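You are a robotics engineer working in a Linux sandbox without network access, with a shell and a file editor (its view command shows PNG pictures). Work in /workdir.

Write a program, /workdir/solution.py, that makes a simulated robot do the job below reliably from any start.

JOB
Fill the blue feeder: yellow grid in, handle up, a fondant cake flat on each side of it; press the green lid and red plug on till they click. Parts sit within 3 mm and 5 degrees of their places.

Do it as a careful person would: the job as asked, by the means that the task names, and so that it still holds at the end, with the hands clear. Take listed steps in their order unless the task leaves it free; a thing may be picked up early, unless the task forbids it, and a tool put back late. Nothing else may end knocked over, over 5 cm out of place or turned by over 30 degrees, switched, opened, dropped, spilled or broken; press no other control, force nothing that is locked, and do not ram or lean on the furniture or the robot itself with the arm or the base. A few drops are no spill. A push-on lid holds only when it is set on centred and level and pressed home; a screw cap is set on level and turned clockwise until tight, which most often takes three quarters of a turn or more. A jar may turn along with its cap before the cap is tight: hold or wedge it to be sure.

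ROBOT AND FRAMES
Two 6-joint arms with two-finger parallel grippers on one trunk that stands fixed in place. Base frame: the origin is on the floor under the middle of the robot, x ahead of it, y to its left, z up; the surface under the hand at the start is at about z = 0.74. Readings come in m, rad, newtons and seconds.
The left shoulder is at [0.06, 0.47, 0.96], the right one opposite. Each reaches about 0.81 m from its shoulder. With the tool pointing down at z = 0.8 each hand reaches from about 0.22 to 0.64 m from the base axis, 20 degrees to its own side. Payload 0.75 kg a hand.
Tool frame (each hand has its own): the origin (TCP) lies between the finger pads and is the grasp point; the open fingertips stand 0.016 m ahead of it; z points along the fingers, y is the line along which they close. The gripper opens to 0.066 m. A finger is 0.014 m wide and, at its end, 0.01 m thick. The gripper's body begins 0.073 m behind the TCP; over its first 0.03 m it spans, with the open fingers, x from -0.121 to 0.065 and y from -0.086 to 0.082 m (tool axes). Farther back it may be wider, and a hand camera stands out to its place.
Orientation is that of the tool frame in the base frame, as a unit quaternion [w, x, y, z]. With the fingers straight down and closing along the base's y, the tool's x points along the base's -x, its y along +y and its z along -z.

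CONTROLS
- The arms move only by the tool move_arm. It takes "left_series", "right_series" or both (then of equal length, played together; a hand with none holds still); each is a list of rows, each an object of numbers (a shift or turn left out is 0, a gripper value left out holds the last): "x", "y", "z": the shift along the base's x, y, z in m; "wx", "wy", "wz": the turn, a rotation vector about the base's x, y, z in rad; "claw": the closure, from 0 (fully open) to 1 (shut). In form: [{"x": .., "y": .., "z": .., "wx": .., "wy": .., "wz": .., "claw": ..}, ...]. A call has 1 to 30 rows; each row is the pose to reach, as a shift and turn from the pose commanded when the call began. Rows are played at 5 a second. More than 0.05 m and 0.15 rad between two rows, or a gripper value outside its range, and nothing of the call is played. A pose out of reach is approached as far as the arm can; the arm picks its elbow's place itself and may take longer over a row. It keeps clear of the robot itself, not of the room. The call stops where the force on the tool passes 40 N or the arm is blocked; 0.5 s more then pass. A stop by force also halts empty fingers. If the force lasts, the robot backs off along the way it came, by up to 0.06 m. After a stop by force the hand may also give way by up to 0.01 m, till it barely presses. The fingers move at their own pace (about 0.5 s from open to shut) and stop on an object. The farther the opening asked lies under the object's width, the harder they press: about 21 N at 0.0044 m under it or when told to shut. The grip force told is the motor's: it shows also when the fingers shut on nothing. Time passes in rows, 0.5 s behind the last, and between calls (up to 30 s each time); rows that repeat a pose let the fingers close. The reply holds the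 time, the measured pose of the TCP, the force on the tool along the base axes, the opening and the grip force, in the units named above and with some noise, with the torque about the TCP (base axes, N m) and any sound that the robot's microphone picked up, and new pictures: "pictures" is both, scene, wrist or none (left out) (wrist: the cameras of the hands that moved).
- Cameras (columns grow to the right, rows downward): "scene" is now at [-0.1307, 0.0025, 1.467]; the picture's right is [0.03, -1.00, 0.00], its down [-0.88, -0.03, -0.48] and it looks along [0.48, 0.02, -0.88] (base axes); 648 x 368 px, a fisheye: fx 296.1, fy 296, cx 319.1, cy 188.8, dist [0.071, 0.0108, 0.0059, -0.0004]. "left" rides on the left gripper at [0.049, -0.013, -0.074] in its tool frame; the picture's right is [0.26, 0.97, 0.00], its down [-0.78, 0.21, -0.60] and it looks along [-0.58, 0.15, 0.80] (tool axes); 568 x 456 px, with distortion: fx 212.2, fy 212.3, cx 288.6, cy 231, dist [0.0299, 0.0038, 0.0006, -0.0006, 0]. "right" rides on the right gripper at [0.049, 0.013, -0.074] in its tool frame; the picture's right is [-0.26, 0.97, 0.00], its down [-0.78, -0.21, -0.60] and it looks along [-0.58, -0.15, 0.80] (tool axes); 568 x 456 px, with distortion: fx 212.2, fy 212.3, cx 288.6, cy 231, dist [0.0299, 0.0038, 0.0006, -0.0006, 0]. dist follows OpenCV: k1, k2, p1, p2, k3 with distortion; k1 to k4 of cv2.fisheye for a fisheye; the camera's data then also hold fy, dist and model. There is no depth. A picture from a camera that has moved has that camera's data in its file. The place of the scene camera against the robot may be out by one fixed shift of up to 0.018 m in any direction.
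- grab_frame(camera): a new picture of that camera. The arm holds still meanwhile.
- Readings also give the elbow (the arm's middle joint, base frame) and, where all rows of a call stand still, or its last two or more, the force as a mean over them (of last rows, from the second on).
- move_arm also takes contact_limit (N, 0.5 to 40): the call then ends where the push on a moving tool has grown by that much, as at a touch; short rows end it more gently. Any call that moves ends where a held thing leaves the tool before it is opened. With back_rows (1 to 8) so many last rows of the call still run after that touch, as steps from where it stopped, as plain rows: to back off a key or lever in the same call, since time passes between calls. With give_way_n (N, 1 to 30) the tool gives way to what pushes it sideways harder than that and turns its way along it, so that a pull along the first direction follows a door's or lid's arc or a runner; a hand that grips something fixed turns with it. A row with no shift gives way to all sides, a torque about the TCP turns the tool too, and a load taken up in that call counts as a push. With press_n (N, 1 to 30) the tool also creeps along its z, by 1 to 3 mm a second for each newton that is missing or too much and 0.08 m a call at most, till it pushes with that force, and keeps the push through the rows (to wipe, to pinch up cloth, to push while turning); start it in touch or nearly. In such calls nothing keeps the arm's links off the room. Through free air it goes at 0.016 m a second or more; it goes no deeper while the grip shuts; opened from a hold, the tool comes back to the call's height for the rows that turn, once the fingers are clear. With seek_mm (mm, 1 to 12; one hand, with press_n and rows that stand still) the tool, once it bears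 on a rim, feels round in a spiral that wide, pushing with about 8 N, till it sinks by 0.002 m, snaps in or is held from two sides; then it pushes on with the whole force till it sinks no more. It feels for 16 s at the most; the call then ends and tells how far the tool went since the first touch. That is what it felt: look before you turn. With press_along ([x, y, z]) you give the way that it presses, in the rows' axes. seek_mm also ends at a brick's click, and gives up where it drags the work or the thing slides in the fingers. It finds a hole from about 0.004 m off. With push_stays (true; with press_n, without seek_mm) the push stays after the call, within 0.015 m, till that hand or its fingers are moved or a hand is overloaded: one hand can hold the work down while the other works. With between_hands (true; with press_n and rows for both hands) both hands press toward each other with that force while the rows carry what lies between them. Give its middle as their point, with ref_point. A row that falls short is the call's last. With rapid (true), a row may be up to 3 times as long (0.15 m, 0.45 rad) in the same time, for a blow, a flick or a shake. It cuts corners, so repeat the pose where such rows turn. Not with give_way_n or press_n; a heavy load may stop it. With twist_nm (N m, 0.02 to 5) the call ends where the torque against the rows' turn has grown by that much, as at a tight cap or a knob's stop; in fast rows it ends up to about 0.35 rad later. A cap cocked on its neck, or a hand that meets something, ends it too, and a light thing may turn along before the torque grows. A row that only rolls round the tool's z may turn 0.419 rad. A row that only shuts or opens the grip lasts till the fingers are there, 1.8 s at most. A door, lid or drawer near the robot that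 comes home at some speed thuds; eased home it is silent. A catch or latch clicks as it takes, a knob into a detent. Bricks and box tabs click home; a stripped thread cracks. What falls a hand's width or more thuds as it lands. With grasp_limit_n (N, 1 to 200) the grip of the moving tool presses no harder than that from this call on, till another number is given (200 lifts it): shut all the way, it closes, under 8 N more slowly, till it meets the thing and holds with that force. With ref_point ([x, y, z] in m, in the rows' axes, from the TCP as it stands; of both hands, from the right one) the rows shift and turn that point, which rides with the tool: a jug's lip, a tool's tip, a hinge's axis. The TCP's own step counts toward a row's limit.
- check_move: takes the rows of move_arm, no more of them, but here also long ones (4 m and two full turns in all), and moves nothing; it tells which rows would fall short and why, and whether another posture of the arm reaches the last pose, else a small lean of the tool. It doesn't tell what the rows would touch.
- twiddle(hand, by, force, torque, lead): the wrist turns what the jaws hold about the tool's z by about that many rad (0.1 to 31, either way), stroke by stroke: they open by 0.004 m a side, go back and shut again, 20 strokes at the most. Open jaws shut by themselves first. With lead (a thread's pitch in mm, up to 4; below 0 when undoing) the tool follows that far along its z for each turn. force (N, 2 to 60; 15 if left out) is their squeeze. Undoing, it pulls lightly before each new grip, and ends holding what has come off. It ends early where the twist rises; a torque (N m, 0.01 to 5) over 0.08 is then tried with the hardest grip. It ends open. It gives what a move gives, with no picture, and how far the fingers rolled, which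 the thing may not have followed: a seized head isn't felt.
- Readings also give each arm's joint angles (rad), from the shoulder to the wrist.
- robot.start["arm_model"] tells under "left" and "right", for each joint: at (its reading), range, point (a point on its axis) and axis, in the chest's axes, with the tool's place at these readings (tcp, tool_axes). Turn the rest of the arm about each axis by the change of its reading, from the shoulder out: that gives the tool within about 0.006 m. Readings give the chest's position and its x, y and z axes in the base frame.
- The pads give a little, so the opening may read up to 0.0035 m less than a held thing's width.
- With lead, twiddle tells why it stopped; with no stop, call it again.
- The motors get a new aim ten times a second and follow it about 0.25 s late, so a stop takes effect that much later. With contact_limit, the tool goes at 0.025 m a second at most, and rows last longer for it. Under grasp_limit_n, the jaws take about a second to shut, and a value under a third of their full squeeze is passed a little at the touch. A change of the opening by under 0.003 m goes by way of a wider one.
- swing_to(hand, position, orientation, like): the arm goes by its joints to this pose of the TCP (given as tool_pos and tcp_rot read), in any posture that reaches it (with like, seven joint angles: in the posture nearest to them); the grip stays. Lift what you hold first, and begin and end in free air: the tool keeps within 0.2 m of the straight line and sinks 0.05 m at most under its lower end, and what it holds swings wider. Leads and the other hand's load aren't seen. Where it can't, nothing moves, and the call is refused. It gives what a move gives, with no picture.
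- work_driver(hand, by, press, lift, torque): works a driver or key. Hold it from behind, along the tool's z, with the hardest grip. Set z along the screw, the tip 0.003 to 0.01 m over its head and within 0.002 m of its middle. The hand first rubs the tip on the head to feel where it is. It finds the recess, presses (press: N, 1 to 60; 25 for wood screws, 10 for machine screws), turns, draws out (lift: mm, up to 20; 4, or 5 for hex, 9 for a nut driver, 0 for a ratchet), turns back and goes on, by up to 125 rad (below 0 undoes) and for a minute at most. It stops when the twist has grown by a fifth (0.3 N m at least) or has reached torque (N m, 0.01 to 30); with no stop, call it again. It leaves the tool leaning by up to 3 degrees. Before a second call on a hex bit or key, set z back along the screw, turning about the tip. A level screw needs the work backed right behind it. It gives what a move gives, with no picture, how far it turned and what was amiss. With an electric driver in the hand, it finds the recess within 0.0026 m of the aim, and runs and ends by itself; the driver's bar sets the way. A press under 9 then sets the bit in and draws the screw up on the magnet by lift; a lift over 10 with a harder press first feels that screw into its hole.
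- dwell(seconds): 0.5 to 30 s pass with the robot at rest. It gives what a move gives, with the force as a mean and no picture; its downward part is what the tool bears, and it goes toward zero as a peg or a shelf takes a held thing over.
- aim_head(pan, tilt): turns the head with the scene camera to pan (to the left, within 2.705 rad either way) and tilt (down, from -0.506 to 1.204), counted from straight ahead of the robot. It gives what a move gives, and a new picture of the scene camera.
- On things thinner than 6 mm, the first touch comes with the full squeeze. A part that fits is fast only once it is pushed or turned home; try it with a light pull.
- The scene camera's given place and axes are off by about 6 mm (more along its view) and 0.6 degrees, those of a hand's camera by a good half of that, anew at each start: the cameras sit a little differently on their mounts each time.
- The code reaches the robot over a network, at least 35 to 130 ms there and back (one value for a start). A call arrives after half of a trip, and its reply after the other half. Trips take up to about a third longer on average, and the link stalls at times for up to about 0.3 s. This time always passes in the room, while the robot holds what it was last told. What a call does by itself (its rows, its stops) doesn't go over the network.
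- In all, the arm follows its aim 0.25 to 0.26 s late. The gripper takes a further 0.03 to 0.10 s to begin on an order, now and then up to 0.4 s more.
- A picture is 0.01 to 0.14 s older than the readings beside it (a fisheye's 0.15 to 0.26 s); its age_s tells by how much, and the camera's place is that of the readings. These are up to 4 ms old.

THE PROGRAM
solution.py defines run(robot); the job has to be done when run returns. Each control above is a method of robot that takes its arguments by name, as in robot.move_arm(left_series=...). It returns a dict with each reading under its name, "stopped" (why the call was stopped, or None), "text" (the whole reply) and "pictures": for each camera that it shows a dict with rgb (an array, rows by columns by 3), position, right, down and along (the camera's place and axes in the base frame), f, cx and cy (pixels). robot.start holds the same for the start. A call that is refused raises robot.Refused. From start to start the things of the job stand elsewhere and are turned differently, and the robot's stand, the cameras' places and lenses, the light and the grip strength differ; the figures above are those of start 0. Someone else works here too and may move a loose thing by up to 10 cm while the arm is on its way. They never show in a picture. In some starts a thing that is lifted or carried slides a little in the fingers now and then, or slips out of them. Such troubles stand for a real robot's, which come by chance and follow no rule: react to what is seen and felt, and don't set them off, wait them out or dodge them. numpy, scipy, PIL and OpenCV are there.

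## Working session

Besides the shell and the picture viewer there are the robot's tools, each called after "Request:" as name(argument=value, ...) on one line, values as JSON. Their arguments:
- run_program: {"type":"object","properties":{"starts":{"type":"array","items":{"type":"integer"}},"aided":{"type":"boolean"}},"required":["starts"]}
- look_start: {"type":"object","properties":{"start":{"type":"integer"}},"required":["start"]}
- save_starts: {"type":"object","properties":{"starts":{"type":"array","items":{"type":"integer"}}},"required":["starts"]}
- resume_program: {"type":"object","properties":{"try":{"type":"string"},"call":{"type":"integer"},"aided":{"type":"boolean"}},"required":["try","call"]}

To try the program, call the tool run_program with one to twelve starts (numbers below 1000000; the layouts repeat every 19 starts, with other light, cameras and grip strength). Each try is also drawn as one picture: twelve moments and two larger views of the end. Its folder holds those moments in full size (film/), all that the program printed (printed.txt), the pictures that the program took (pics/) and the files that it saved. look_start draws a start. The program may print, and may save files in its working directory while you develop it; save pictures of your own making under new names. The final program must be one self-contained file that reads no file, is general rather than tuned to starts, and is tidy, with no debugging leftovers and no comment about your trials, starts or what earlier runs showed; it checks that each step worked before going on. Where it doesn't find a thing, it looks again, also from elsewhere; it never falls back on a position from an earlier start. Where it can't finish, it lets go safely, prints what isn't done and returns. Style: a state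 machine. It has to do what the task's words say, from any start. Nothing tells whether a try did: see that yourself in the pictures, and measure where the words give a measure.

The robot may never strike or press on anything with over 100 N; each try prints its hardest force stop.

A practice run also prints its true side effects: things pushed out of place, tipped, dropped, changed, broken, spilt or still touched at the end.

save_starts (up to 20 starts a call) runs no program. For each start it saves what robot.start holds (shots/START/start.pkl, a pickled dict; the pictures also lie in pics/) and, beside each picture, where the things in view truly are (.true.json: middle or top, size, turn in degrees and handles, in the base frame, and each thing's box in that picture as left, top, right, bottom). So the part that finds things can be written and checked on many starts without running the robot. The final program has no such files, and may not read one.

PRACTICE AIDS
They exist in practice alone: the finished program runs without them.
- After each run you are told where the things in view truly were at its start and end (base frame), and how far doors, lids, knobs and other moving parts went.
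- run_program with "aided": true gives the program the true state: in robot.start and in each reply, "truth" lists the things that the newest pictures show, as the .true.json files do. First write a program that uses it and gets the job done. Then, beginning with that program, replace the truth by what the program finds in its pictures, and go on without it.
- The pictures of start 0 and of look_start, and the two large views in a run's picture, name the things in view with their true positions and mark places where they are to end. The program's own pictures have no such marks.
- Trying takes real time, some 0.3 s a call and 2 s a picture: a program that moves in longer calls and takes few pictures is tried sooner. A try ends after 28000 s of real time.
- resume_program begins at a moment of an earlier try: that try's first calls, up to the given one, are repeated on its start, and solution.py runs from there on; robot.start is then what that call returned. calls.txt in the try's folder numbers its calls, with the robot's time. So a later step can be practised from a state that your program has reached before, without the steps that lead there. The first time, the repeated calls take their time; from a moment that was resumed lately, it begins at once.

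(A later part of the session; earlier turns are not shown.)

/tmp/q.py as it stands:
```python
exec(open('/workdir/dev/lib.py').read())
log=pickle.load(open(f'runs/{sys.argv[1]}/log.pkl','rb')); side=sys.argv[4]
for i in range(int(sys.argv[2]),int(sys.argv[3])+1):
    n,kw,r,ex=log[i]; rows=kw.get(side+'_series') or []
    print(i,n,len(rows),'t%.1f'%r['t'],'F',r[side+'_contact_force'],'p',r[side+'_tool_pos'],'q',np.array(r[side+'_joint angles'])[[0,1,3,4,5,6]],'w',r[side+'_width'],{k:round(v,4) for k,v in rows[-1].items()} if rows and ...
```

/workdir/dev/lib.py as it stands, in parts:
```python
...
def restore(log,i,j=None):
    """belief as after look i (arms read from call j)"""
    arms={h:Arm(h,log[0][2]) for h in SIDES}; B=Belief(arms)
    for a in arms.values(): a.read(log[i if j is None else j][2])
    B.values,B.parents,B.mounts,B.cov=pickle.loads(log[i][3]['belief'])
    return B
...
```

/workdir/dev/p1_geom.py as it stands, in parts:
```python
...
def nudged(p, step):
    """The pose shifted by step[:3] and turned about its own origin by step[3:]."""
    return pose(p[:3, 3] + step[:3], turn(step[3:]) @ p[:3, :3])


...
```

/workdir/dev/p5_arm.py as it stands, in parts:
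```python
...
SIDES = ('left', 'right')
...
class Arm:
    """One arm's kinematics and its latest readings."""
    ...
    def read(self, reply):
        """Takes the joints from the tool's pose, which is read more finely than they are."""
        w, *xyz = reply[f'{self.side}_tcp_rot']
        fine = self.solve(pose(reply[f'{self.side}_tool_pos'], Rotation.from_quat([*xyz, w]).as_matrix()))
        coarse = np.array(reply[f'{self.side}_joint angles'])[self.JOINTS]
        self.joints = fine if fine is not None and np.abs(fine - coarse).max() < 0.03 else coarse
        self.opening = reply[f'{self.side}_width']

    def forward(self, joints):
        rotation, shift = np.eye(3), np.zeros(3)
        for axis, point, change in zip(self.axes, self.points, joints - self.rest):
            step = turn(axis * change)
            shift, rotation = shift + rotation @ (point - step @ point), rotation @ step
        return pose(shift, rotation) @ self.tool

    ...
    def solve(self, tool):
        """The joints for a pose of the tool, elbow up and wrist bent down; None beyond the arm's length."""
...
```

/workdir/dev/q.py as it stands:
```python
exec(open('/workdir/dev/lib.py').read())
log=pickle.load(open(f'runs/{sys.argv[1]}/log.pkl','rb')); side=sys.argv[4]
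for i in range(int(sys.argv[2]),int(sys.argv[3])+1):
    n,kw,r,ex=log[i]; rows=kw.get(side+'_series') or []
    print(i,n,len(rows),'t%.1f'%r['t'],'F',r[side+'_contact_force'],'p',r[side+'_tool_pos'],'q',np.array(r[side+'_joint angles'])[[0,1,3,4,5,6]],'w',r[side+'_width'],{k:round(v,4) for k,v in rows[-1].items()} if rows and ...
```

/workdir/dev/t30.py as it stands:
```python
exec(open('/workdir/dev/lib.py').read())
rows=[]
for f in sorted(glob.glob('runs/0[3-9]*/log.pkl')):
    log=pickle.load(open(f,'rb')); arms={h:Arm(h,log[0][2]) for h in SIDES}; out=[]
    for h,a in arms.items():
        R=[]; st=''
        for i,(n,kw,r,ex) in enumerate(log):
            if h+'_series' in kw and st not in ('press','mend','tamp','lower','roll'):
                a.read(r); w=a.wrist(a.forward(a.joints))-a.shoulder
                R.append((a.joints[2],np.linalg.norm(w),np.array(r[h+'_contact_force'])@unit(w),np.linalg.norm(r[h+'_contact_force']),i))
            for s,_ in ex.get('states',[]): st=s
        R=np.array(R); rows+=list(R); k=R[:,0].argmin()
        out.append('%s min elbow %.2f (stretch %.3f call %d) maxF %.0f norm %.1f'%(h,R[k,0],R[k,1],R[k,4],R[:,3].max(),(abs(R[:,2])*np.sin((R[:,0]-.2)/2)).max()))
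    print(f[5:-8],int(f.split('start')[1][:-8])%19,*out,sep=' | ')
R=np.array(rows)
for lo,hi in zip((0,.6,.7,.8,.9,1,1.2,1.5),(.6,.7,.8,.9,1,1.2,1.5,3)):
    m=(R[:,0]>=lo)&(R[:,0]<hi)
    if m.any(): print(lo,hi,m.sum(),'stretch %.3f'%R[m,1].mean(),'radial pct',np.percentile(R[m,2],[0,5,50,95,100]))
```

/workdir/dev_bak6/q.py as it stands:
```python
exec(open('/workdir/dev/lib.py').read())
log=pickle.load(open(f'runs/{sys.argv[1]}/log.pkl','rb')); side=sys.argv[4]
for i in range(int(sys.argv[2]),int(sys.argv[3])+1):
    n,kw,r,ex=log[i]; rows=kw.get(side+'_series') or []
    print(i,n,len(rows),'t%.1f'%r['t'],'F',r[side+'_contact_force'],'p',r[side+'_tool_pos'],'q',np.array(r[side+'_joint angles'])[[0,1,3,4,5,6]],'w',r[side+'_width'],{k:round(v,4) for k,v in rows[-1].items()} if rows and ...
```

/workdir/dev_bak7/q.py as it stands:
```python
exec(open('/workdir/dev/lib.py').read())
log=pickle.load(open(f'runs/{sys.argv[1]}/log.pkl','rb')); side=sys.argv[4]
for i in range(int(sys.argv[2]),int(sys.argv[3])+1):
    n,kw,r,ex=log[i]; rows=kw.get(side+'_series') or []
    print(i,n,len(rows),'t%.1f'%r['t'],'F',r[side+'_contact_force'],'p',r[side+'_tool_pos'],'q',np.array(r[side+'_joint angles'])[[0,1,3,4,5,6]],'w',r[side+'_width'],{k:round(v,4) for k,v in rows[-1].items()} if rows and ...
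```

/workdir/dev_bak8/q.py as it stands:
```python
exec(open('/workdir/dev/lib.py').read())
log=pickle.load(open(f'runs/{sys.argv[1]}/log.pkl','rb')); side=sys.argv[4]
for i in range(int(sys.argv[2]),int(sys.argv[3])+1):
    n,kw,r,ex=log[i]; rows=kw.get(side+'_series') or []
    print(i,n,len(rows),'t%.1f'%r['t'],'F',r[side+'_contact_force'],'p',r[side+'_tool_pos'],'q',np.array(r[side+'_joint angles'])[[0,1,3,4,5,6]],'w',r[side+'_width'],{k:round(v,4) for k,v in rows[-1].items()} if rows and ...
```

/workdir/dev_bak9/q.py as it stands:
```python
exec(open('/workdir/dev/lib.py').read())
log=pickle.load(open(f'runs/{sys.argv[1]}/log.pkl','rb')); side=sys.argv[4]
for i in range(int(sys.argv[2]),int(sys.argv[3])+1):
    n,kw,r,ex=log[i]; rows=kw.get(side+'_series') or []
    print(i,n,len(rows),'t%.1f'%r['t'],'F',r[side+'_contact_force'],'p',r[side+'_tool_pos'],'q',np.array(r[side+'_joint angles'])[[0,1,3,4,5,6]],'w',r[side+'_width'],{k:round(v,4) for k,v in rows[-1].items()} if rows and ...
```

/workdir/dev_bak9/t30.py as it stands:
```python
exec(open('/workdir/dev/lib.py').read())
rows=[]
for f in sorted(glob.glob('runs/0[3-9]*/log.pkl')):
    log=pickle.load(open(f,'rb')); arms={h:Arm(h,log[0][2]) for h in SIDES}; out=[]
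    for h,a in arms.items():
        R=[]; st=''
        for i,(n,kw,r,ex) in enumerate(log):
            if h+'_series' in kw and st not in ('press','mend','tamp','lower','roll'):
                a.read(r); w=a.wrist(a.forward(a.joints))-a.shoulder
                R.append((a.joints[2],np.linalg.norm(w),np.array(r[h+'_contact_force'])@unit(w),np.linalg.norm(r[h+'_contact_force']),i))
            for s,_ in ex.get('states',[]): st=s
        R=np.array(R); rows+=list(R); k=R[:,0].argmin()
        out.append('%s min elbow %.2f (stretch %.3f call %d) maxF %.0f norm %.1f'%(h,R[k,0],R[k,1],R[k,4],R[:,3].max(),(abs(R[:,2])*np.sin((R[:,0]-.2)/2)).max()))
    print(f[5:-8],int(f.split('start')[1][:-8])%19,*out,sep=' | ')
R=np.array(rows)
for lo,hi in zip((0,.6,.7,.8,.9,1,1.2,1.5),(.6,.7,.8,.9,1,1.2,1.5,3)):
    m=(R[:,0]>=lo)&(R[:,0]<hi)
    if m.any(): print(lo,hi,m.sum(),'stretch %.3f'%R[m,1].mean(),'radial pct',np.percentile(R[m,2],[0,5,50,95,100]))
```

```bash
cd /workdir; cat dev/lib.py | head -60; cat > dev/t32.py <<'E'
exec(open('/workdir/dev/lib.py').read())
# for every call: aims in joints; list the calls with a small elbow, by direction of shoulder and elbow
def aims_of(arm,origin,rows):
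    out=[]
    for r in rows:
        d=np.array([r.get(k,0) for k in ('x','y','z','wx','wy','wz')])
        out.append(arm.solve(nudged(origin,d)))
    return out
if len(sys.argv)>1:
    log=pickle.load(open(f'runs/{sys.argv[1]}/log.pkl','rb')); h=sys.argv[3]; i=int(sys.argv[2])
    print(log[i-1][3].keys())
    B=restore(log,i-1); a=B.arms[h]; print('q',a.joints,'play',a.play)
    for r in log[i][1][h+'_series']: print(r)
    print(log[i][2]['text'])
E
python3 dev/t32.py 041_start231 141 left; python3 dev/t32.py 041_start246 128 left; cat dev/hooks.py | head -80
```

```text
import sys,pickle,json,time,glob
for f in ('p1_geom','p2_shapes','p2b_parts','p3_view','p4_search','p5_arm','p6_belief','p7_plan'): exec(compile(open(f'/workdir/dev/{f}.py').read(),f,'exec'))
sys.path.insert(0,"/workdir/dev"); from mont import *
np.set_printoptions(precision=2,suppress=True,linewidth=200)
TN={'fondant feeder':FEEDER,'bee grid':GRID,'feeder lid':LID,'vent plug':PLUG,'fondant cake':'cake'}
def draw(view,bodies,s=2,g=.8):
    im=cv2.resize((255*(view.rgb/255)**g).astype(np.uint8),None,fx=s,fy=s,interpolation=cv2.INTER_CUBIC)
    for i in range(len(bodies)):
        try: pts,px,n,k=expected_edges(view,bodies,i)
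        except Exception: continue
        for p,kk in zip(px,k): cv2.circle(im,tuple(np.round(((p+.5)*s-.5)*8).astype(int)),7,[(255,0,255),(0,255,0),(0,255,255),(255,0,0)][kk],-1,cv2.LINE_AA,3)
    return im
def restore(log,i,j=None):
    """belief as after look i (arms read from call j)"""
    arms={h:Arm(h,log[0][2]) for h in SIDES}; B=Belief(arms)
    for a in arms.values(): a.read(log[i if j is None else j][2])
    B.values,B.parents,B.mounts,B.cov=pickle.loads(log[i][3]['belief'])
    return B
def show(d): return '[' + ' '.join('%.1f' % v for v in np.r_[d[:3] / MM, d[3:] / DEG]) + ']'
dict_keys(['bodies', 'places', 'names', 'belief', 'lost', 'states'])
q [ 0.91  1.02  0.7   0.46  0.94 -0.78] play [0. 0. 0. 0. 0. 0.]
{'x': -0.00018098778511943525, 'y': 0.002983284179926604, 'z': 0.00824079204587147, 'wx': -0.02754109862801261, 'wy': -0.009341473872324228, 'wz': -0.0005494119360064845}
{'x': -0.00036576062973742163, 'y': 0.005907957978155853, 'z': 0.014240249247514658, 'wx': -0.047150384908578535, 'wy': -0.017334608974661818, 'wz': 0.0010173275699007238}
{'x': -0.0004370183245822057, 'y': 0.007014854925051772, 'z': 0.01620017400913154, 'wx': -0.05346679724441265, 'wy': -0.020187199146298962, 'wz': 0.001906916456823343}
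t: 241.3
left_tool_pos: [0.4109, -0.0998, 0.8264]
left_tcp_rot: [0.202, 0.648, 0.697, -0.231]
left_contact_force: [-10.8, 12.8, -1.5]
left_moment: [-0.19, -0.08, 0.12]
left_width: 0.0417
left_grip_force: 30.8
left_joint angles: [0.906, 1.014, 0.0, 0.826, 0.513, 0.867, -0.843]
left_elbow: [0.2352, 0.2456, 1.0709]
right_tool_pos: [0.4204, -0.2307, 0.8983]
right_tcp_rot: [-0.234, 0.668, -0.652, -0.273]
right_contact_force: [-2.1, 0.9, 0.2]
right_moment: [-0.04, -0.17, -0.15]
right_width: 0.066
right_grip_force: 0.0
right_joint angles: [0.278, 0.309, 0.0, 1.909, 0.904, 0.993, -1.864]
right_elbow: [0.2027, -0.4299, 1.2291]
left joints allow a turn about the tool's z of: [2.094, -3.84]
chest position: [-0.0, -0.0001, 0.9601]
chest axes: [[1.0, 0.0, 0.0], [0.0, 1.0, 0.0], [0.0, 0.0, 1.0]]
head pan, tilt: [0.051, 0.948]
stops so far: 1, the hardest at 40 N
stopped in row 3 (left hand): the force on the tool passed its limit at 40 N (the readings are from after the stop); the commanded pose is now the measured one
dict_keys(['bodies', 'places', 'names', 'belief', 'lost', 'states'])
q [ 0.53  1.11  0.57  0.69  1.2  -1.19] play [0. 0. 0. 0. 0. 0.]
{'x': -0.001719579691268791, 'y': 0.0007728572817545243, 'z': 0.006282499477960224, 'wx': -0.025295547208713808, 'wy': -0.027622086180340445, 'wz': -0.003687873940513013}
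{'x': -0.003579568979173442, 'y': 0.0022772757034497104, 'z': 0.010644276594309998, 'wx': -0.04170448560126449, 'wy': -0.049170664445076395, 'wz': -0.0041317310625122745}
{'x': -0.004309637783917242, 'y': 0.002957565278143004, 'z': 0.012024051252222945, 'wx': -0.04665177819439492, 'wy': -0.05650135574993853, 'wz': -0.003866611585690936}
t: 256.6
left_tool_pos: [0.5494, 0.0448, 0.8195]
left_tcp_rot: [0.218, 0.658, 0.666, -0.276]
left_contact_force: [-9.4, 5.2, -0.8]
left_moment: [-0.16, -0.02, 0.13]
left_width: 0.0414
left_grip_force: 33.1
left_joint angles: [0.529, 1.089, 0.0, 0.737, 0.738, 1.107, -1.302]
left_elbow: [0.3142, 0.3239, 1.047]
right_tool_pos: [0.4718, -0.0739, 0.9503]
right_tcp_rot: [0.248, -0.358, 0.892, 0.119]
right_contact_force: [-0.4, -0.1, -0.1]
right_moment: [-0.01, -0.1, -0.01]
right_width: 0.0663
right_grip_force: 0.1
right_joint angles: [0.75, 0.431, 0.0, 1.438, 0.063, 0.719, -0.047]
right_elbow: [0.1903, -0.347, 1.2097]
left joints allow a turn about the tool's z of: [1.745, -4.363]
chest position: [0.0002, 0.0002, 0.96]
chest axes: [[1.0, 0.0, 0.0], [0.0, 1.0, 0.0], [0.0, 0.0, 1.0]]
head pan, tilt: [0.052, 0.949]
stops so far: 1, the hardest at 40 N
stopped in row 3 (left hand): the force on the tool passed its limit at 40 N (the readings are from after the stop); the commanded pose is now the measured one

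# ------------------------------------------------------------------ development hooks
import pickle, traceback, os, json
LOG, LINES, NOTES, JOB, DROPS = [], [], [], [], {}
TN = {'fondant feeder': FEEDER, 'bee grid': GRID, 'feeder lid': LID, 'vent plug': PLUG, 'fondant cake': 'cake'}
def show(d): return '[' + ' '.join('%.1f' % v for v in np.r_[d[:3] / MM, d[3:] / DEG]) + ']'
def trace(*a):
    LINES.append(f'{len(LOG) - 1:3d} ' + ' '.join(map(str, a)))
def frozen(job):
    j = {k: v for k, v in vars(job).items() if k not in ('rig', 'refusal', 'belief', 'planner', 'todo', 'step', 'plan', 'resume', 'state_name')}
    return pickle.dumps(dict(job=j, todo=[s.part for s in job.todo], step=job.step and job.step.part, plan=job.plan and tuple(job.plan),
        rig={k: getattr(job.rig, k) for k in ('whites', 'calibrated', 'stirred', 'clicks')},
        belief={k: v for k, v in vars(job.belief).items() if k not in ('arms', 'last')},
        arms={s: (a.play, a.ways) for s, a in job.rig.arms.items()}))
def thaw(job, data):
    d, by = pickle.loads(data), {s.part: s for s in STEPS}
    vars(job).update(d['job']); vars(job.rig).update(d['rig']); vars(job.belief).update(d['belief'])
    job.todo, job.step, job.plan = [by[p] for p in d['todo']], by.get(d['step']), d['plan'] and Plan(*d['plan'])
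    for s, a in job.rig.arms.items(): a.play, a.ways = d['arms'][s]
def checkpoint(job, state):
    JOB[:] = [job]; job.state_name = state.__name__
    LOG[-1][3].setdefault('states', []).append((state.__name__, frozen(job)))
def note(camera, name, s, surprise):
    NOTES.append(name if camera == '?' else f'{camera[0]}{camera[-1]*(camera[-1]==chr(33))}:{name[:4]} ' + (f'{s.support:.2f}/{s.edges}/{surprise:.0f}' if s else '-'))
def overlay(rig, cameras, names):
    trace('   see', '  '.join(NOTES)); NOTES.clear()
    b = rig.belief
    LOG[-1][3].update(bodies={c: [(n, p) for n, (_, p) in zip(*b.bodies(c))] for c in cameras},
                      places={n: b.place(n) for n in [*b.known(), *SIDES]}, names=names,
                      belief=pickle.dumps((b.values, b.parents, b.mounts, b.cov)), lost=set(b.lost))
def true_pose(job):
    T = LOG[-1][2].get('truth')
    if not T or not job.step: return ''
    p = job.belief.place(job.step.part); c = apply(p, UP * SHAPES[job.step.part].height / 2)
    return 'EST %s tilt %.0f TRUE %s' % (np.round(c * 1e3), np.arccos(min(1, p[2, 2])) / DEG, sorted({(*(round(v * 1e3) for v in t['centre']), t.get('tilt')) for t in T if TN.get(t['name'], '-') in job.step.part}))
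def true_offset(job):
    T = LOG[-1][2].get('truth')
    if not T: return ''
    hosts = [t for t in T if TN.get(t['name']) == job.step.host]
    parts = [t for t in T if TN.get(t['name'], '-') in job.step.part]
    if not hosts or not parts: return ''
    h, mine = hosts[0], job.belief.place(job.step.host)
    yaw = yaw_of(mine) + wrapped(h['yaw'] * DEG - yaw_of(mine), np.pi) if job.step.host == FEEDER else yaw_of(mine)
    offs = [turn(-UP * yaw) @ (np.array(p['centre']) - h['centre']) - job.plan.seat[:3, 3] * [1, 1, 0] for p in parts]
    k = int(np.argmin([np.hypot(*o[:2]) for o in offs]))
    return 'TRUE %.1f %.1f z%.0f yaw%.0f feeder %s' % (*offs[k][:2] / MM, parts[k]['centre'][2] * 1e3, wrapped(parts[k]['yaw'] * DEG - yaw, np.pi) / DEG, [round(c * 1e3) for c in h['centre']])
class Recorder:
    def __init__(s, robot):
        s._r, s.start, s.Refused = robot, robot.start, robot.Refused
        s.rng = np.random.default_rng(int(abs(robot.start['left_contact_force'][0] * 977 + robot.start['right_joint angles'][0] * 1e4)) + CONFIG.get('seed', 0))
    def drop(s, kw):
        """test aid: opens the fingers part of the way through a move"""
        job = JOB[0] if JOB else None
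        if not (job and job.holding and CONFIG.get('drops')) or job.plan.purpose != SEATING: return None
        part, key = job.step.part, job.side + '_series'
        if part not in DROPS: DROPS[part] = list(CONFIG['drops'].get(part.split()[-1], []))
        rows = kw.get(key)
        if not DROPS[part] or not rows or 'wx' not in rows[-1]: return None
        when = DROPS[part][0]
        if when == 'any': when = DROPS[part][0] = s.rng.choice(['late', 'late', 'travel', 'over', 'near'])
        if job.state_name != ('carry' if when in ('late', 'travel') else 'align' if when == 'over' else 'lower' + '_cake' * (part in CAKES)): return None
        DROPS[part].pop(0)
        cut = int(len(rows) * s.rng.uniform(*{'late': (0.7, 1.0), 'travel': (0.1, 0.7)}.get(when, (0, 0)))) + 1
        claw = float(1 - (job.step.grip_width + 0.008) / OPEN)
        rows = [dict(r) for r in rows[:cut]]; rows[-1]['claw'] = claw
        rows += [dict(rows[-1])] * 2
        trace('   DROP', part, when, cut, len(kw[key]))
        s._r.move_arm(**{key: rows[-30:]}); LOG.append(('move_arm', {key: rows}, LOG[-1][2], {}))
        return {key: [{'claw': 1.0}, {'claw': 1.0}]}
    def __getattr__(s, name):
        def call(**kw):
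            if LOG[-1][2]['t'] > CONFIG.get('cap', 1500): raise RuntimeError('dev time cap')
            dropped = name == 'move_arm' and s.drop(kw)
            rep = getattr(s._r, name)(**(dropped or kw))
            if dropped: rep = dict(rep, stopped='dropped for the test'); s.resync = True
            LOG.append((name, kw, rep, {}))
            extra = [l for l in rep['text'].split('\n') if not l.startswith(('left', 'right', 'chest', 'head', 't:', 'stops so far'))]
            if extra: trace('   TEXT', ' | '.join(extra)[:300])
            return rep
        return call
```

```bash
cd /workdir; python3 dev/t30.py 2>&1 | tail -50 | cut -c1-200
```

```text
030_start86 | 10 | left min elbow 1.39 (stretch 0.500 call 81) maxF 18 norm 7.6 | right min elbow 0.93 (stretch 0.565 call 193) maxF 20 norm 7.8
030_start88 | 12 | left min elbow 1.12 (stretch 0.542 call 256) maxF 17 norm 8.0 | right min elbow 0.88 (stretch 0.571 call 204) maxF 20 norm 7.7
032_start89 | 13 | left min elbow 1.25 (stretch 0.524 call 23) maxF 13 norm 6.6 | right min elbow 1.29 (stretch 0.517 call 82) maxF 10 norm 6.0
032_start90 | 14 | left min elbow 0.99 (stretch 0.559 call 84) maxF 17 norm 7.4 | right min elbow 1.84 (stretch 0.412 call 85) maxF 8 norm 5.9
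033_start200 | 10 | left min elbow 1.47 (stretch 0.488 call 92) maxF 13 norm 7.2 | right min elbow 0.85 (stretch 0.574 call 26) maxF 20 norm 8.0
033_start201 | 11 | left min elbow 0.88 (stretch 0.571 call 155) maxF 19 norm 7.3 | right min elbow 0.91 (stretch 0.568 call 246) maxF 17 norm 6.5
033_start202 | 12 | left min elbow 1.17 (stretch 0.536 call 255) maxF 17 norm 7.6 | right min elbow 0.86 (stretch 0.572 call 202) maxF 21 norm 7.6
033_start203 | 13 | left min elbow 1.06 (stretch 0.551 call 121) maxF 17 norm 7.6 | right min elbow 0.81 (stretch 0.578 call 122) maxF 18 norm 7.3
033_start204 | 14 | left min elbow 0.82 (stretch 0.577 call 106) maxF 22 norm 7.5 | right min elbow 0.83 (stretch 0.575 call 85) maxF 20 norm 7.9
033_start205 | 15 | left min elbow 0.70 (stretch 0.586 call 111) maxF 27 norm 7.8 | right min elbow 0.66 (stretch 0.590 call 11) maxF 20 norm 7.9
034_start206 | 16 | left min elbow 0.67 (stretch 0.589 call 26) maxF 23 norm 8.3 | right min elbow 1.57 (stretch 0.469 call 84) maxF 10 norm 7.0
034_start207 | 17 | left min elbow 0.86 (stretch 0.573 call 62) maxF 23 norm 7.5 | right min elbow 1.27 (stretch 0.520 call 23) maxF 12 norm 6.3
039_start206 | 16 | left min elbow 0.73 (stretch 0.585 call 54) maxF 22 norm 8.4 | right min elbow 0.60 (stretch 0.593 call 179) maxF 25 norm 6.7
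039_start208 | 18 | left min elbow 0.61 (stretch 0.593 call 118) maxF 28 norm 8.0 | right min elbow 0.62 (stretch 0.592 call 255) maxF 23 norm 7.3
039_start209 | 0 | left min elbow 1.01 (stretch 0.556 call 184) maxF 15 norm 7.6 | right min elbow 0.90 (stretch 0.569 call 214) maxF 19 norm 6.7
039_start210 | 1 | left min elbow 0.72 (stretch 0.585 call 113) maxF 24 norm 7.5 | right min elbow 0.70 (stretch 0.587 call 196) maxF 24 norm 7.2
039_start211 | 2 | left min elbow 0.72 (stretch 0.585 call 173) maxF 26 norm 8.1 | right min elbow 0.88 (stretch 0.571 call 259) maxF 16 norm 7.3
039_start350 | 8 | left min elbow 0.68 (stretch 0.588 call 32) maxF 23 norm 7.2 | right min elbow 0.82 (stretch 0.577 call 248) maxF 22 norm 7.8
040_start206 | 16 | left min elbow 0.78 (stretch 0.580 call 55) maxF 22 norm 8.2 | right min elbow 0.73 (stretch 0.584 call 233) maxF 24 norm 7.2
040_start212 | 3 | left min elbow 0.73 (stretch 0.584 call 109) maxF 25 norm 7.9 | right min elbow 0.69 (stretch 0.587 call 8) maxF 17 norm 7.5
040_start213 | 4 | left min elbow 0.91 (stretch 0.568 call 121) maxF 21 norm 7.8 | right min elbow 0.83 (stretch 0.575 call 55) maxF 20 norm 7.9
040_start214 | 5 | left min elbow 0.57 (stretch 0.595 call 123) maxF 26 norm 7.8 | right min elbow 0.76 (stretch 0.582 call 185) maxF 19 norm 7.3
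040_start215 | 6 | left min elbow 1.01 (stretch 0.556 call 184) maxF 18 norm 7.6 | right min elbow 0.79 (stretch 0.580 call 251) maxF 22 norm 7.7
040_start216 | 7 | left min elbow 0.85 (stretch 0.574 call 175) maxF 20 norm 8.4 | right min elbow 0.81 (stretch 0.577 call 216) maxF 20 norm 7.1
040_start217 | 8 | left min elbow 0.66 (stretch 0.589 call 27) maxF 23 norm 7.3 | right min elbow 0.75 (stretch 0.582 call 196) maxF 24 norm 8.0
040_start218 | 9 | left min elbow 0.81 (stretch 0.577 call 109) maxF 20 norm 8.3 | right min elbow 0.82 (stretch 0.577 call 212) maxF 23 norm 8.1
041_start214 | 5 | left min elbow 0.57 (stretch 0.595 call 133) maxF 27 norm 8.1 | right min elbow 0.74 (stretch 0.584 call 196) maxF 19 norm 6.0
041_start216 | 7 | left min elbow 0.96 (stretch 0.563 call 214) maxF 19 norm 8.0 | right min elbow 0.81 (stretch 0.578 call 218) maxF 20 norm 7.0
041_start230 | 2 | left min elbow 0.75 (stretch 0.583 call 33) maxF 24 norm 7.8 | right min elbow 0.85 (stretch 0.574 call 191) maxF 19 norm 6.9
041_start231 | 3 | left min elbow 0.63 (stretch 0.591 call 143) maxF 24 norm 7.7 | right min elbow 1.31 (stretch 0.514 call 244) maxF 13 norm 7.5
041_start233 | 5 | left min elbow 0.62 (stretch 0.593 call 102) maxF 25 norm 8.0 | right min elbow 0.69 (stretch 0.587 call 178) maxF 24 norm 6.3
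041_start236 | 8 | left min elbow 0.75 (stretch 0.583 call 164) maxF 20 norm 7.4 | right min elbow 0.86 (stretch 0.572 call 183) maxF 18 norm 8.2
041_start243 | 15 | left min elbow 0.69 (stretch 0.587 call 140) maxF 26 norm 7.3 | right min elbow 1.17 (stretch 0.535 call 192) maxF 15 norm 7.5
041_start246 | 18 | left min elbow 0.57 (stretch 0.595 call 127) maxF 27 norm 7.9 | right min elbow 0.57 (stretch 0.595 call 297) maxF 23 norm 7.0
0 0.6 14 stretch 0.595 radial pct [-22.02 -21.47  -9.39   4.28   6.43]
0.6 0.7 65 stretch 0.589 radial pct [-22.62 -20.54  -6.16  16.34  25.03]
0.7 0.8 347 stretch 0.581 radial pct [-21.06 -18.65   0.85  21.35  26.82]
0.8 0.9 730 stretch 0.574 radial pct [-19.28 -17.04   0.56  13.26  24.09]
0.9 1 627 stretch 0.563 radial pct [-18.41 -15.37   0.95  13.89  22.78]
1 1.2 1279 stretch 0.546 radial pct [-17.71 -13.61   0.73  14.2   21.33]
1.2 1.5 1360 stretch 0.508 radial pct [-14.7  -11.16  -0.07  11.7   15.36]
1.5 3 2661 stretch 0.417 radial pct [-12.21  -8.18   0.97   9.56  12.69]
```

```bash
cd /workdir; cat > dev/t32.py <<'E'
exec(open('/workdir/dev/lib.py').read())
# calls near full stretch: speed of the elbow per row, by direction, and which were stopped by force
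out=[]
for f in sorted(glob.glob('runs/0[2-9]*/log.pkl')):
    try: log=pickle.load(open(f,'rb'))
    except Exception: continue
    if 'arm_model' not in log[0][2]: continue
    arms={h:Arm(h,log[0][2]) for h in SIDES}; st=''
    for i,(n,kw,r,ex) in enumerate(log):
        for h,a in arms.items():
            q0=a.joints; a.read(r); rows=kw.get(h+'_series')
            if rows and 'wx' in rows[-1] and min(q0[2],a.joints[2])<0.85:
                o=a.forward(q0); A=[a.solve(nudged(o,np.array([x.get(k,0) for k in ('x','y','z','wx','wy','wz')]))) for x in rows]
                if any(x is None for x in A): continue
                A=np.array([q0,*A]); D=np.diff(A,axis=0); mid=(A[1:,2]+A[:-1,2])/2
                score=D[:,2]/(mid-.2); k=np.abs(score).argmax()
                out.append((score[k],mid[k],D[k,2],D[k,1],len(rows),k,f[5:-8],i,h,st,'STOP' if 'passed its limit' in (r['stopped'] or '') else '',r[h+'_contact_force']))
        for s,_ in ex.get('states',[]): st=s
out.sort(key=lambda r:-r[0])
print(len(out))
for r in out[:45]+[r for r in out[45:-12] if r[10]]+out[-12:]: print('%.3f elbow %.2f step %.3f shoulder %.3f rows %d at %d'%r[:6],*r[6:])
E
python3 dev/t32.py
```

```text
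946
0.270 elbow 0.63 step 0.116 shoulder -0.062 rows 3 at 0 041_start246 298 right align  [15.9, 15.5, -4.0]
0.270 elbow 0.63 step 0.116 shoulder -0.065 rows 3 at 0 040_start214 119 left align STOP [-11.1, 7.3, -1.6]
0.241 elbow 0.62 step 0.102 shoulder -0.057 rows 3 at 0 041_start246 128 left align STOP [-9.4, 5.2, -0.8]
0.197 elbow 0.65 step 0.089 shoulder -0.051 rows 3 at 0 039_start208 120 left align  [23.8, -13.2, -6.3]
0.179 elbow 0.67 step 0.083 shoulder -0.043 rows 3 at 0 039_start208 257 right align  [16.1, 15.9, -3.2]
0.171 elbow 0.60 step 0.069 shoulder -0.008 rows 6 at 1 040_start214 124 left carry  [21.1, -14.1, -5.6]
0.155 elbow 0.65 step 0.070 shoulder -0.043 rows 4 at 0 041_start233 103 left align  [19.7, -13.1, -6.8]
0.148 elbow 0.67 step 0.069 shoulder -0.010 rows 7 at 1 041_start231 145 left carry  [-11.7, 15.0, -0.2]
0.146 elbow 0.63 step 0.063 shoulder -0.002 rows 6 at 1 041_start246 132 left carry  [22.7, -13.3, -7.0]
0.142 elbow 0.74 step 0.076 shoulder -0.047 rows 3 at 0 041_start231 141 left align STOP [-10.8, 12.8, -1.5]
0.141 elbow 0.81 step 0.086 shoulder -0.049 rows 3 at 0 040_start214 36 left align  [16.4, -13.1, -4.8]
0.140 elbow 0.83 step 0.088 shoulder -0.046 rows 3 at 0 040_start215 252 right align  [11.5, 18.2, -2.9]
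0.140 elbow 0.75 step 0.077 shoulder -0.046 rows 14 at 1 041_start214 173 left carry  [12.9, -6.0, -1.3]
0.139 elbow 0.78 step 0.081 shoulder -0.080 rows 18 at 1 039_start211 235 left carry  [10.7, -8.2, -1.3]
0.138 elbow 0.60 step 0.055 shoulder -0.040 rows 4 at 0 041_start214 135 left align  [21.9, -14.5, -7.1]
0.130 elbow 0.77 step 0.075 shoulder -0.051 rows 16 at 1 041_start246 248 left carry  [12.6, -6.0, -0.9]
0.129 elbow 0.78 step 0.075 shoulder -0.029 rows 19 at 1 039_start211 51 left approach  [8.7, -6.4, -3.9]
0.124 elbow 0.81 step 0.076 shoulder -0.070 rows 12 at 1 040_start214 166 left carry  [12.9, -6.8, -2.1]
0.123 elbow 0.85 step 0.080 shoulder -0.045 rows 3 at 0 041_start216 219 right align  [10.2, 16.4, -2.9]
0.122 elbow 0.73 step 0.065 shoulder -0.038 rows 3 at 0 039_start210 197 right align  [14.6, 18.7, -2.7]
0.120 elbow 0.83 step 0.075 shoulder -0.030 rows 18 at 1 041_start230 61 left approach  [7.5, -6.4, -2.7]
0.120 elbow 0.77 step 0.068 shoulder -0.041 rows 3 at 0 040_start212 110 left align  [15.0, -19.2, -6.1]
0.119 elbow 0.83 step 0.074 shoulder -0.040 rows 20 at 1 041_start230 170 left carry  [10.9, -4.9, -1.7]
0.119 elbow 0.83 step 0.074 shoulder -0.048 rows 14 at 1 039_start208 216 left carry  [13.1, -6.4, -1.1]
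0.117 elbow 0.83 step 0.074 shoulder -0.035 rows 20 at 1 033_start205 28 right carry  [8.2, 8.9, -3.4]
0.113 elbow 0.89 step 0.078 shoulder -0.047 rows 17 at 1 039_start350 190 left carry  [9.8, -6.1, -1.6]
0.111 elbow 0.69 step 0.054 shoulder -0.032 rows 3 at 0 040_start217 29 left align  [18.7, -13.6, -3.5]
0.111 elbow 0.85 step 0.072 shoulder -0.042 rows 3 at 0 033_start204 107 left align  [16.8, -13.8, -4.5]
0.111 elbow 0.62 step 0.047 shoulder -0.031 rows 30 at 3 041_start216 2 right survey  [7.8, 0.0, 2.7]
0.110 elbow 0.62 step 0.047 shoulder -0.031 rows 30 at 3 040_start216 2 right survey  [7.8, 0.1, 2.6]
0.110 elbow 0.83 step 0.070 shoulder -0.043 rows 2 at 0 041_start246 252 right align  [15.8, 12.5, -6.1]
0.110 elbow 0.89 step 0.076 shoulder -0.026 rows 16 at 1 040_start216 178 left carry  [10.1, -8.1, -4.0]
0.109 elbow 0.63 step 0.047 shoulder -0.033 rows 30 at 3 039_start209 2 right survey  [7.9, -1.9, 1.0]
0.107 elbow 0.75 step 0.059 shoulder -0.041 rows 3 at 0 039_start210 115 left align  [18.8, -13.4, -4.7]
0.107 elbow 0.79 step 0.063 shoulder -0.038 rows 2 at 0 040_start217 197 right align  [17.1, 16.0, -5.2]
0.107 elbow 0.76 step 0.061 shoulder -0.033 rows 3 at 0 040_start206 254 right align  [14.3, 18.6, -2.3]
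0.105 elbow 0.70 step 0.053 shoulder -0.032 rows 3 at 0 039_start350 33 left align  [18.4, -13.7, -2.3]
0.104 elbow 0.86 step 0.068 shoulder -0.037 rows 3 at 0 041_start231 99 left align  [9.9, -15.7, -6.4]
0.103 elbow 0.82 step 0.064 shoulder -0.046 rows 2 at 0 039_start208 29 left align  [19.6, -13.7, -3.0]
0.102 elbow 0.80 step 0.061 shoulder -0.050 rows 17 at 1 041_start236 165 left carry  [10.0, -4.1, -0.8]
0.102 elbow 0.84 step 0.066 shoulder -0.038 rows 3 at 0 040_start216 217 right align  [10.7, 17.0, -2.4]
0.101 elbow 0.87 step 0.068 shoulder -0.061 rows 9 at 1 040_start213 70 right carry  [15.8, 8.3, -2.1]
0.100 elbow 0.76 step 0.056 shoulder -0.030 rows 4 at 0 040_start217 84 left align  [13.5, -13.1, -4.6]
0.096 elbow 0.75 step 0.052 shoulder -0.035 rows 2 at 0 039_start208 220 right align  [17.1, 14.0, -4.6]
0.094 elbow 0.87 step 0.063 shoulder -0.033 rows 4 at 0 041_start233 65 left align  [15.1, -14.3, -4.8]
-0.085 elbow 0.84 step -0.055 shoulder 0.022 rows 18 at 15 041_start233 157 right carry  [-11.5, -12.0, -0.3]
-0.086 elbow 0.83 step -0.054 shoulder 0.034 rows 14 at 11 041_start243 24 left carry  [-11.7, 14.2, -0.3]
-0.086 elbow 0.84 step -0.056 shoulder 0.022 rows 18 at 15 040_start214 168 right carry  [-11.1, -11.8, -0.2]
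-0.087 elbow 0.87 step -0.058 shoulder 0.024 rows 19 at 16 041_start243 71 left carry  [-11.2, 15.6, -1.6]
-0.089 elbow 0.80 step -0.054 shoulder 0.020 rows 15 at 12 041_start236 28 left carry  [-13.7, 10.4, 0.0]
-0.091 elbow 0.85 step -0.059 shoulder 0.022 rows 19 at 16 041_start246 250 right carry  [-12.0, -10.3, 2.2]
-0.093 elbow 0.82 step -0.058 shoulder 0.035 rows 9 at 6 034_start206 176 left mend  [-14.3, 12.3, 0.0]
-0.100 elbow 0.76 step -0.056 shoulder 0.022 rows 19 at 16 039_start206 163 right carry  [-11.7, -16.3, -0.5]
-0.101 elbow 0.78 step -0.058 shoulder 0.024 rows 20 at 17 040_start206 213 right carry  [-11.1, -17.4, -0.7]
-0.107 elbow 0.76 step -0.060 shoulder 0.024 rows 19 at 16 039_start208 218 right carry  [-13.1, -11.2, 0.7]
-0.112 elbow 0.74 step -0.061 shoulder 0.027 rows 30 at 29 041_start243 139 left carry  [-14.0, 15.0, -0.8]
-0.113 elbow 0.74 step -0.061 shoulder 0.027 rows 30 at 29 033_start205 109 left carry  [-14.0, 15.3, -1.7]
```

```bash
cd /workdir; python3 dev/q.py 041_start231 40 46 left -r; sed -n 36,62p runs/041_start231/trace.txt | cut -c1-200;  python3 dev/q.py 041_start231 56 68 left -r; grep -h -A3 "== lower grid" runs/04*/trace.txt | head -0; for r in runs/039* runs/040* runs/041*; do grep -B1 "== release grid" $r/trace.txt | head -1 | cut -c1-150; done
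```

```text
40 move_arm 1 t78.9 F [-3.7, 7.3, 1.4] p [0.3855, -0.1068, 0.8304] q [ 0.97  0.98  0.86  0.37  0.87 -0.7 ] w 0.0031 {'x': -0.0017, 'y': 0.0015, 'z': -0.013, 'wx': 0.0076, 'wy': 0.0079, 'wz': -0.0021}
41 move_arm 1 t79.7 F [2.9, -4.2, 2.8] p [0.3846, -0.1064, 0.8268] q [ 0.97  0.98  0.86  0.37  0.86 -0.72] w 0.0031 {'x': -0.0007, 'y': 0.0005, 'z': -0.0042, 'wx': 0.0022, 'wy': 0.001, 'wz': -0.0045}
42 move_arm 1 t80.5 F [3.5, -4.7, 2.7] p [0.3845, -0.1063, 0.8266] q [ 0.97  0.98  0.86  0.37  0.86 -0.72] w 0.0031 {'z': 0.0}
43 move_arm 6 t84.1 F [-3.1, 4.4, 3.0] p [0.3851, -0.1079, 0.7938] q [ 0.97  1.04  0.87  0.4   0.8  -0.75] w 0.0031 {'x': 0.0033, 'y': -0.0034, 'z': -0.0335, 'wx': -0.008, 'wy': -0.0035, 'wz': 0.0091}
44 move_arm 1 t84.8 F [-3.7, 3.4, 2.7] p [0.3852, -0.108, 0.7937] q [ 0.97  1.04  0.87  0.4   0.8  -0.75] w 0.0031 {'z': 0.0}
45 move_arm 15 t90.7 F [3.0, -5.9, -4.7] p [0.3859, -0.1103, 0.8981] q [ 0.98  0.94  0.69  0.32  1.07 -0.62] w 0.0031 {'x': 0.0002, 'y': -0.0006, 'z': 0.1287, 'wx': -0.0152, 'wy': -0.0114, 'wz': -0.0037}
46 move_arm 1 t91.5 F [2.8, -5.4, -5.4] p [0.3855, -0.1103, 0.8986] q [ 0.98  0.94  0.69  0.32  1.07 -0.62] w 0.0031 {'z': 0.0}
 48    see r:feed 0.92/359/12  s:feed 0.80/114/5  l:feed -
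 50    see l:grid 0.96/328/0  r:grid 0.81/181/2  r:feed 0.95/231/5  s:grid 0.80/101/3  s:feed 0.85/76/1  l:feed 0.77/30/1
 50    offset [-2.7 -2.9 70.0 -0.3 0.2 -0.3] in hand [-0.3 -0.1 -0.9 0.7 -0.4 -0.1] TRUE -2.0 -3.0 z837 yaw0 feeder [382, -109, 767]
 50 == align grid
 60    steer 3.5/6 1.8/8 0.4/3 1.7/-1 1.5/1 1.4/2 1.7/0 2.0/-2 0.6/-1 [-0.3 -0.3 -0.8 0.0 -0.1 -0.1]
 61    see l:grid 0.96/354/0  r:grid 0.88/189/3  r:feed 0.95/177/2  s:grid 0.67/88/1  s:feed 0.87/73/1  l:feed 0.68/23/-1
 61    offset [1.2 -0.6 56.2 -0.1 -0.2 0.1] in hand [-0.3 -0.0 -0.9 0.7 -0.4 -0.1] TRUE 1.0 -0.0 z823 yaw0 feeder [382, -109, 767]
 67    steer 2.0/-1 1.8/-5 1.1/-3 1.7/-3 1.7/-3 2.3/0 0.2/-0 [0.1 -0.1 -0.1 0.3 0.0 0.1]
 68    see l:grid 0.94/350/0  r:grid 0.85/182/0  r:feed 0.93/179/1  s:grid 0.70/89/1  s:feed 0.87/72/1  l:feed 0.18/14/-1
 68    offset [0.6 0.0 57.1 -0.1 0.2 0.2] in hand [-0.3 -0.0 -0.9 0.7 -0.4 -0.1] TRUE 0.0 0.0 z823 yaw0 feeder [382, -109, 767]
 68 == lower grid
 73    steer 0.8/17 1.8/11 1.2/6 1.0/3 1.0/0 0.5/0 [-0.2 0.3 0.1 0.2 -0.0 0.0]
 74    see l:grid 0.83/289/0  r:grid 0.90/120/1  r:feed 0.85/193/1  s:grid 0.90/87/0  s:feed 0.88/107/5  l:feed 0.70/118/3
 74    offset [-0.3 0.1 41.5 0.0 0.5 -0.1] in hand [-0.5 -0.0 -0.9 0.8 -0.5 -0.2] TRUE 1.0 -0.0 z807 yaw0 feeder [382, -108, 767]
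 76    see l:grid 0.91/207/0  r:grid 0.78/54/0  r:feed 0.95/258/6  s:grid 0.55/29/0  s:feed 0.79/133/1  l:feed 0.74/78/2
 76    offset [1.0 -0.2 1.0 0.2 -0.4 0.3] in hand [-0.5 -0.3 -1.0 0.8 -0.3 -0.3] TRUE 1.0 -1.0 z766 yaw0 feeder [383, -110, 767]
 76 == release grid
 78 == check grid
 79    see r:feed 0.98/281/5  r:grid 0.86/87/0  s:feed 0.74/151/1  s:grid 0.60/47/1  l:feed 0.66/131/2  l:grid 0.83/289/1
 79 FINAL offset grid [0.6 -0.4 0.6 0.1 0.0 -0.1] TRUE 1.0 -1.0 z767 yaw0 feeder [383, -110, 767]
 79 == choose grid
 79 plan first cake left 5.2 tilt 30 skew 0 seating 0
 79 == approach first cake
 83    see l:firs 0.88/66/2
 83 == reach first cake
 85    see l:firs 0.72/73/1
 89    steer 1.4/17 0.8/12 1.4/8 0.4/4 0.3/1 [-0.4 -0.3 1.1 -0.3 -0.3 -0.1]
56 move_arm 1 t105.4 F [-7.4, 12.8, 0.1] p [0.3829, -0.1075, 0.8449] q [ 0.97  0.97  0.81  0.36  0.94 -0.69] w 0.0031 {'x': 0.0024, 'y': -0.0027, 'z': 0.0099, 'wx': -0.0161, 'wy': -0.0149, 'wz': -0.0015}
57 move_arm 1 t106.2 F [-0.8, 1.8, 0.0] p [0.3842, -0.108, 0.846] q [ 0.97  0.97  0.81  0.36  0.93 -0.69] w 0.0031 {'x': 0.0009, 'y': 0.0003, 'z': -0.0002, 'wx': 0.0018, 'wy': -0.0002, 'wz': 0.0084}
58 move_arm 1 t106.9 F [-1.9, 2.0, 1.9] p [0.3848, -0.1078, 0.8442] q [ 0.97  0.98  0.81  0.36  0.93 -0.68] w 0.0031 {'x': -0.0021, 'y': 0.0028, 'z': -0.0119, 'wx': 0.0164, 'wy': 0.0138, 'wz': 0.0023}
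59 move_arm 1 t107.7 F [-5.4, 9.1, 0.0] p [0.3831, -0.1065, 0.842] q [ 0.97  0.98  0.81  0.36  0.94 -0.68] w 0.0031 {'x': 0.0, 'y': -0.0016, 'z': 0.0092, 'wx': -0.0095, 'wy': -0.0055, 'wz': -0.0089}
60 move_arm 1 t108.5 F [-8.1, 10.3, 0.0] p [0.3834, -0.1076, 0.8432] q [ 0.98  0.98  0.81  0.36  0.93 -0.68] w 0.0031 {'x': 0.0015, 'y': -0.0011, 'z': 0.0007, 'wx': -0.0065, 'wy': -0.0094, 'wz': -0.0014}
61 move_arm 1 t109.2 F [-7.6, 12.0, 0.1] p [0.3834, -0.1077, 0.8433] q [ 0.98  0.98  0.81  0.36  0.93 -0.68] w 0.0031 {'z': 0.0}
62 move_arm 1 t111.7 F [-2.2, 3.5, -2.7] p [0.3834, -0.1058, 0.8391] q [ 0.98  0.98  0.82  0.35  0.93 -0.69] w 0.0031 {'x': -0.0002, 'y': 0.0016, 'z': -0.0009, 'wx': 0.0091, 'wy': -0.0003, 'wz': -0.0022}
63 move_arm 1 t112.4 F [2.9, -1.3, 0.0] p [0.3839, -0.1074, 0.8412] q [ 0.98  0.98  0.81  0.35  0.93 -0.69] w 0.0031 {'x': 0.0007, 'y': -0.0017, 'z': 0.001, 'wx': -0.0098, 'wy': -0.0029, 'wz': 0.0015}
64 move_arm 1 t113.2 F [-0.5, 0.1, -0.7] p [0.3838, -0.1077, 0.8414] q [ 0.98  0.98  0.81  0.36  0.92 -0.69] w 0.0031 {'x': -0.0003, 'y': 0.0015, 'z': -0.0009, 'wx': 0.0086, 'wy': 0.0007, 'wz': -0.0021}
65 move_arm 1 t114.0 F [-5.7, 10.0, -1.9] p [0.3834, -0.106, 0.8407] q [ 0.98  0.98  0.81  0.35  0.93 -0.68] w 0.0031 {'x': 0.0001, 'y': 0.0007, 'z': -0.0004, 'wx': 0.004, 'wy': 0.0033, 'wz': 0.0065}
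66 move_arm 1 t114.7 F [-2.8, 3.3, 1.0] p [0.3848, -0.1079, 0.8444] q [ 0.98  0.98  0.8   0.35  0.93 -0.68] w 0.0031 {'x': 0.0007, 'y': -0.0016, 'z': 0.0009, 'wx': -0.0093, 'wy': -0.0049, 'wz': -0.0019}
67 move_arm 1 t115.5 F [-8.4, 12.7, -0.6] p [0.384, -0.1069, 0.844] q [ 0.98  0.98  0.8   0.35  0.94 -0.68] w 0.0031 {'x': -0.0012, 'y': 0.0016, 'z': -0.0009, 'wx': 0.0094, 'wy': 0.0055, 'wz': -0.0023}
68 move_arm 1 t116.2 F [-8.1, 10.9, 0.2] p [0.3841, -0.1069, 0.844] q [ 0.98  0.98  0.8   0.35  0.94 -0.68] w 0.0031 {'z': 0.0}
 50    offset [1.1 1.1 0.9 0.0 -0.0 -0.1] in hand [-0.6 -0.2 0.5 0.1 -1.3 -0.1] TRUE 0.6 1.9 z767 yaw0 feeder [470, 66, 767]
 45    offset [-1.0 -0.8 4.2 -1.1 0.8 0.0] in hand [-1.2 -0.1 -0.1 0.6 0.1 -0.2] TRUE 0.0 -1.0 z770 yaw0 feeder [527, 39, 767]
 48    offset [0.6 0.7 0.6 -0.2 0.3 -0.1] in hand [-0.3 -0.2 -1.3 0.2 0.1 -0.1] TRUE 0.9 1.1 z766 yaw0 feeder [340, 66, 767]
 52    offset [-0.6 -0.5 0.4 -0.3 0.0 0.1] in hand [1.6 -0.5 8.7 0.6 -1.2 -0.2] TRUE -1.0 -0.1 z766 yaw0 feeder [478, 56, 767]
 46    offset [0.1 -0.9 0.7 -0.1 -0.2 -0.1] in hand [-1.2 -0.2 -1.0 0.7 0.3 -0.1] TRUE 0.0 -1.0 z767 yaw0 feeder [498, -1, 767]
 49    offset [0.8 0.8 1.0 -0.1 -0.2 0.1] in hand [-0.1 0.1 -0.2 -0.1 -0.1 -0.3] TRUE 1.0 0.1 z767 yaw0 feeder [515, 53, 767]
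 51    offset [1.1 0.5 0.7 -0.1 0.3 -0.1] in hand [-0.0 0.0 4.7 -0.3 -2.2 -0.0] TRUE 0.0 0.0 z767 yaw0 feeder [470, 67, 767]
 48    offset [-0.9 -0.4 0.8 0.3 -0.0 0.1] in hand [2.5 -0.1 0.4 0.5 0.2 -0.1] TRUE -1.0 0.0 z767 yaw0 feeder [384, -110, 767]
 52    offset [-1.0 0.7 1.7 0.1 0.8 0.0] in hand [-0.8 -0.1 -0.0 0.3 -0.9 0.1] TRUE -1.1 0.9 z768 yaw0 feeder [418, 13, 767]
 56    offset [-1.0 -0.8 2.0 -0.8 0.6 -0.0] in hand [-1.0 -0.1 -1.1 0.6 -0.4 -0.0] TRUE -0.9 -1.1 z768 yaw0 feeder [478, 10, 767]
 53    offset [0.6 0.8 0.8 -0.1 0.2 -0.1] in hand [-2.2 0.6 4.7 -0.1 -2.4 -0.4] TRUE 1.0 0.2 z767 yaw0 feeder [387, 104, 767]
 45    offset [0.2 0.5 0.9 -0.2 0.5 0.0] in hand [0.1 -0.3 -2.0 0.9 -0.1 0.1] TRUE 0.0 0.0 z767 yaw0 feeder [438, 93, 767]
 60    offset [-0.3 -1.1 0.9 0.0 -0.3 0.1] in hand [2.0 -0.3 -2.2 0.5 0.9 -0.1] TRUE 0.1 -1.0 z767 yaw0 feeder [512, 54, 767]
 45    offset [-0.6 -0.5 0.8 0.1 -0.5 -0.1] in hand [0.4 -0.1 0.2 0.2 -0.1 -0.2] TRUE -1.0 0.1 z767 yaw0 feeder [481, 46, 767]
 46    offset [0.3 0.5 0.8 -0.1 0.3 0.2] in hand [-0.0 -0.2 0.0 0.5 -0.2 -0.2] TRUE 0.0 0.0 z767 yaw0 feeder [477, 10, 767]
 47    offset [0.9 0.8 0.6 0.0 0.2 0.0] in hand [-0.3 -0.4 -1.0 1.0 -0.2 0.0] TRUE 0.9 1.1 z766 yaw0 feeder [437, 93, 767]
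 56    offset [0.4 0.1 0.6 -0.2 0.0 0.0] in hand [-0.1 -0.2 -1.2 0.6 0.7 -0.3] TRUE 1.0 -0.0 z767 yaw0 feeder [500, 0, 767]
 76    offset [1.0 -0.2 1.0 0.2 -0.4 0.3] in hand [-0.5 -0.3 -1.0 0.8 -0.3 -0.3] TRUE 1.0 -1.0 z766 yaw0 feeder [383, -110, 767]
 43    offset [-0.2 0.1 1.1 0.1 0.4 0.5] in hand [0.3 -0.4 -1.1 0.9 -0.2 -0.5] TRUE -1.0 -0.1 z767 yaw1 feeder [476, 10, 767]
 44    offset [-1.1 -0.8 1.0 -0.2 0.1 0.0] in hand [-0.1 -0.1 -0.2 0.2 -0.6 -0.2] TRUE -0.9 -1.1 z767 yaw0 feeder [514, 51, 767]
 48    offset [1.1 1.0 2.0 -0.6 0.3 -0.1] in hand [-0.7 -0.0 0.8 0.3 -1.0 -0.2] TRUE 1.6 2.3 z768 yaw0 feeder [378, -96, 767]
 51    offset [-0.8 -0.3 4.6 -0.8 0.4 0.0] in hand [0.7 -0.2 0.7 0.3 -0.2 -0.1] TRUE 0.0 0.0 z770 yaw0 feeder [527, 39, 767]
```

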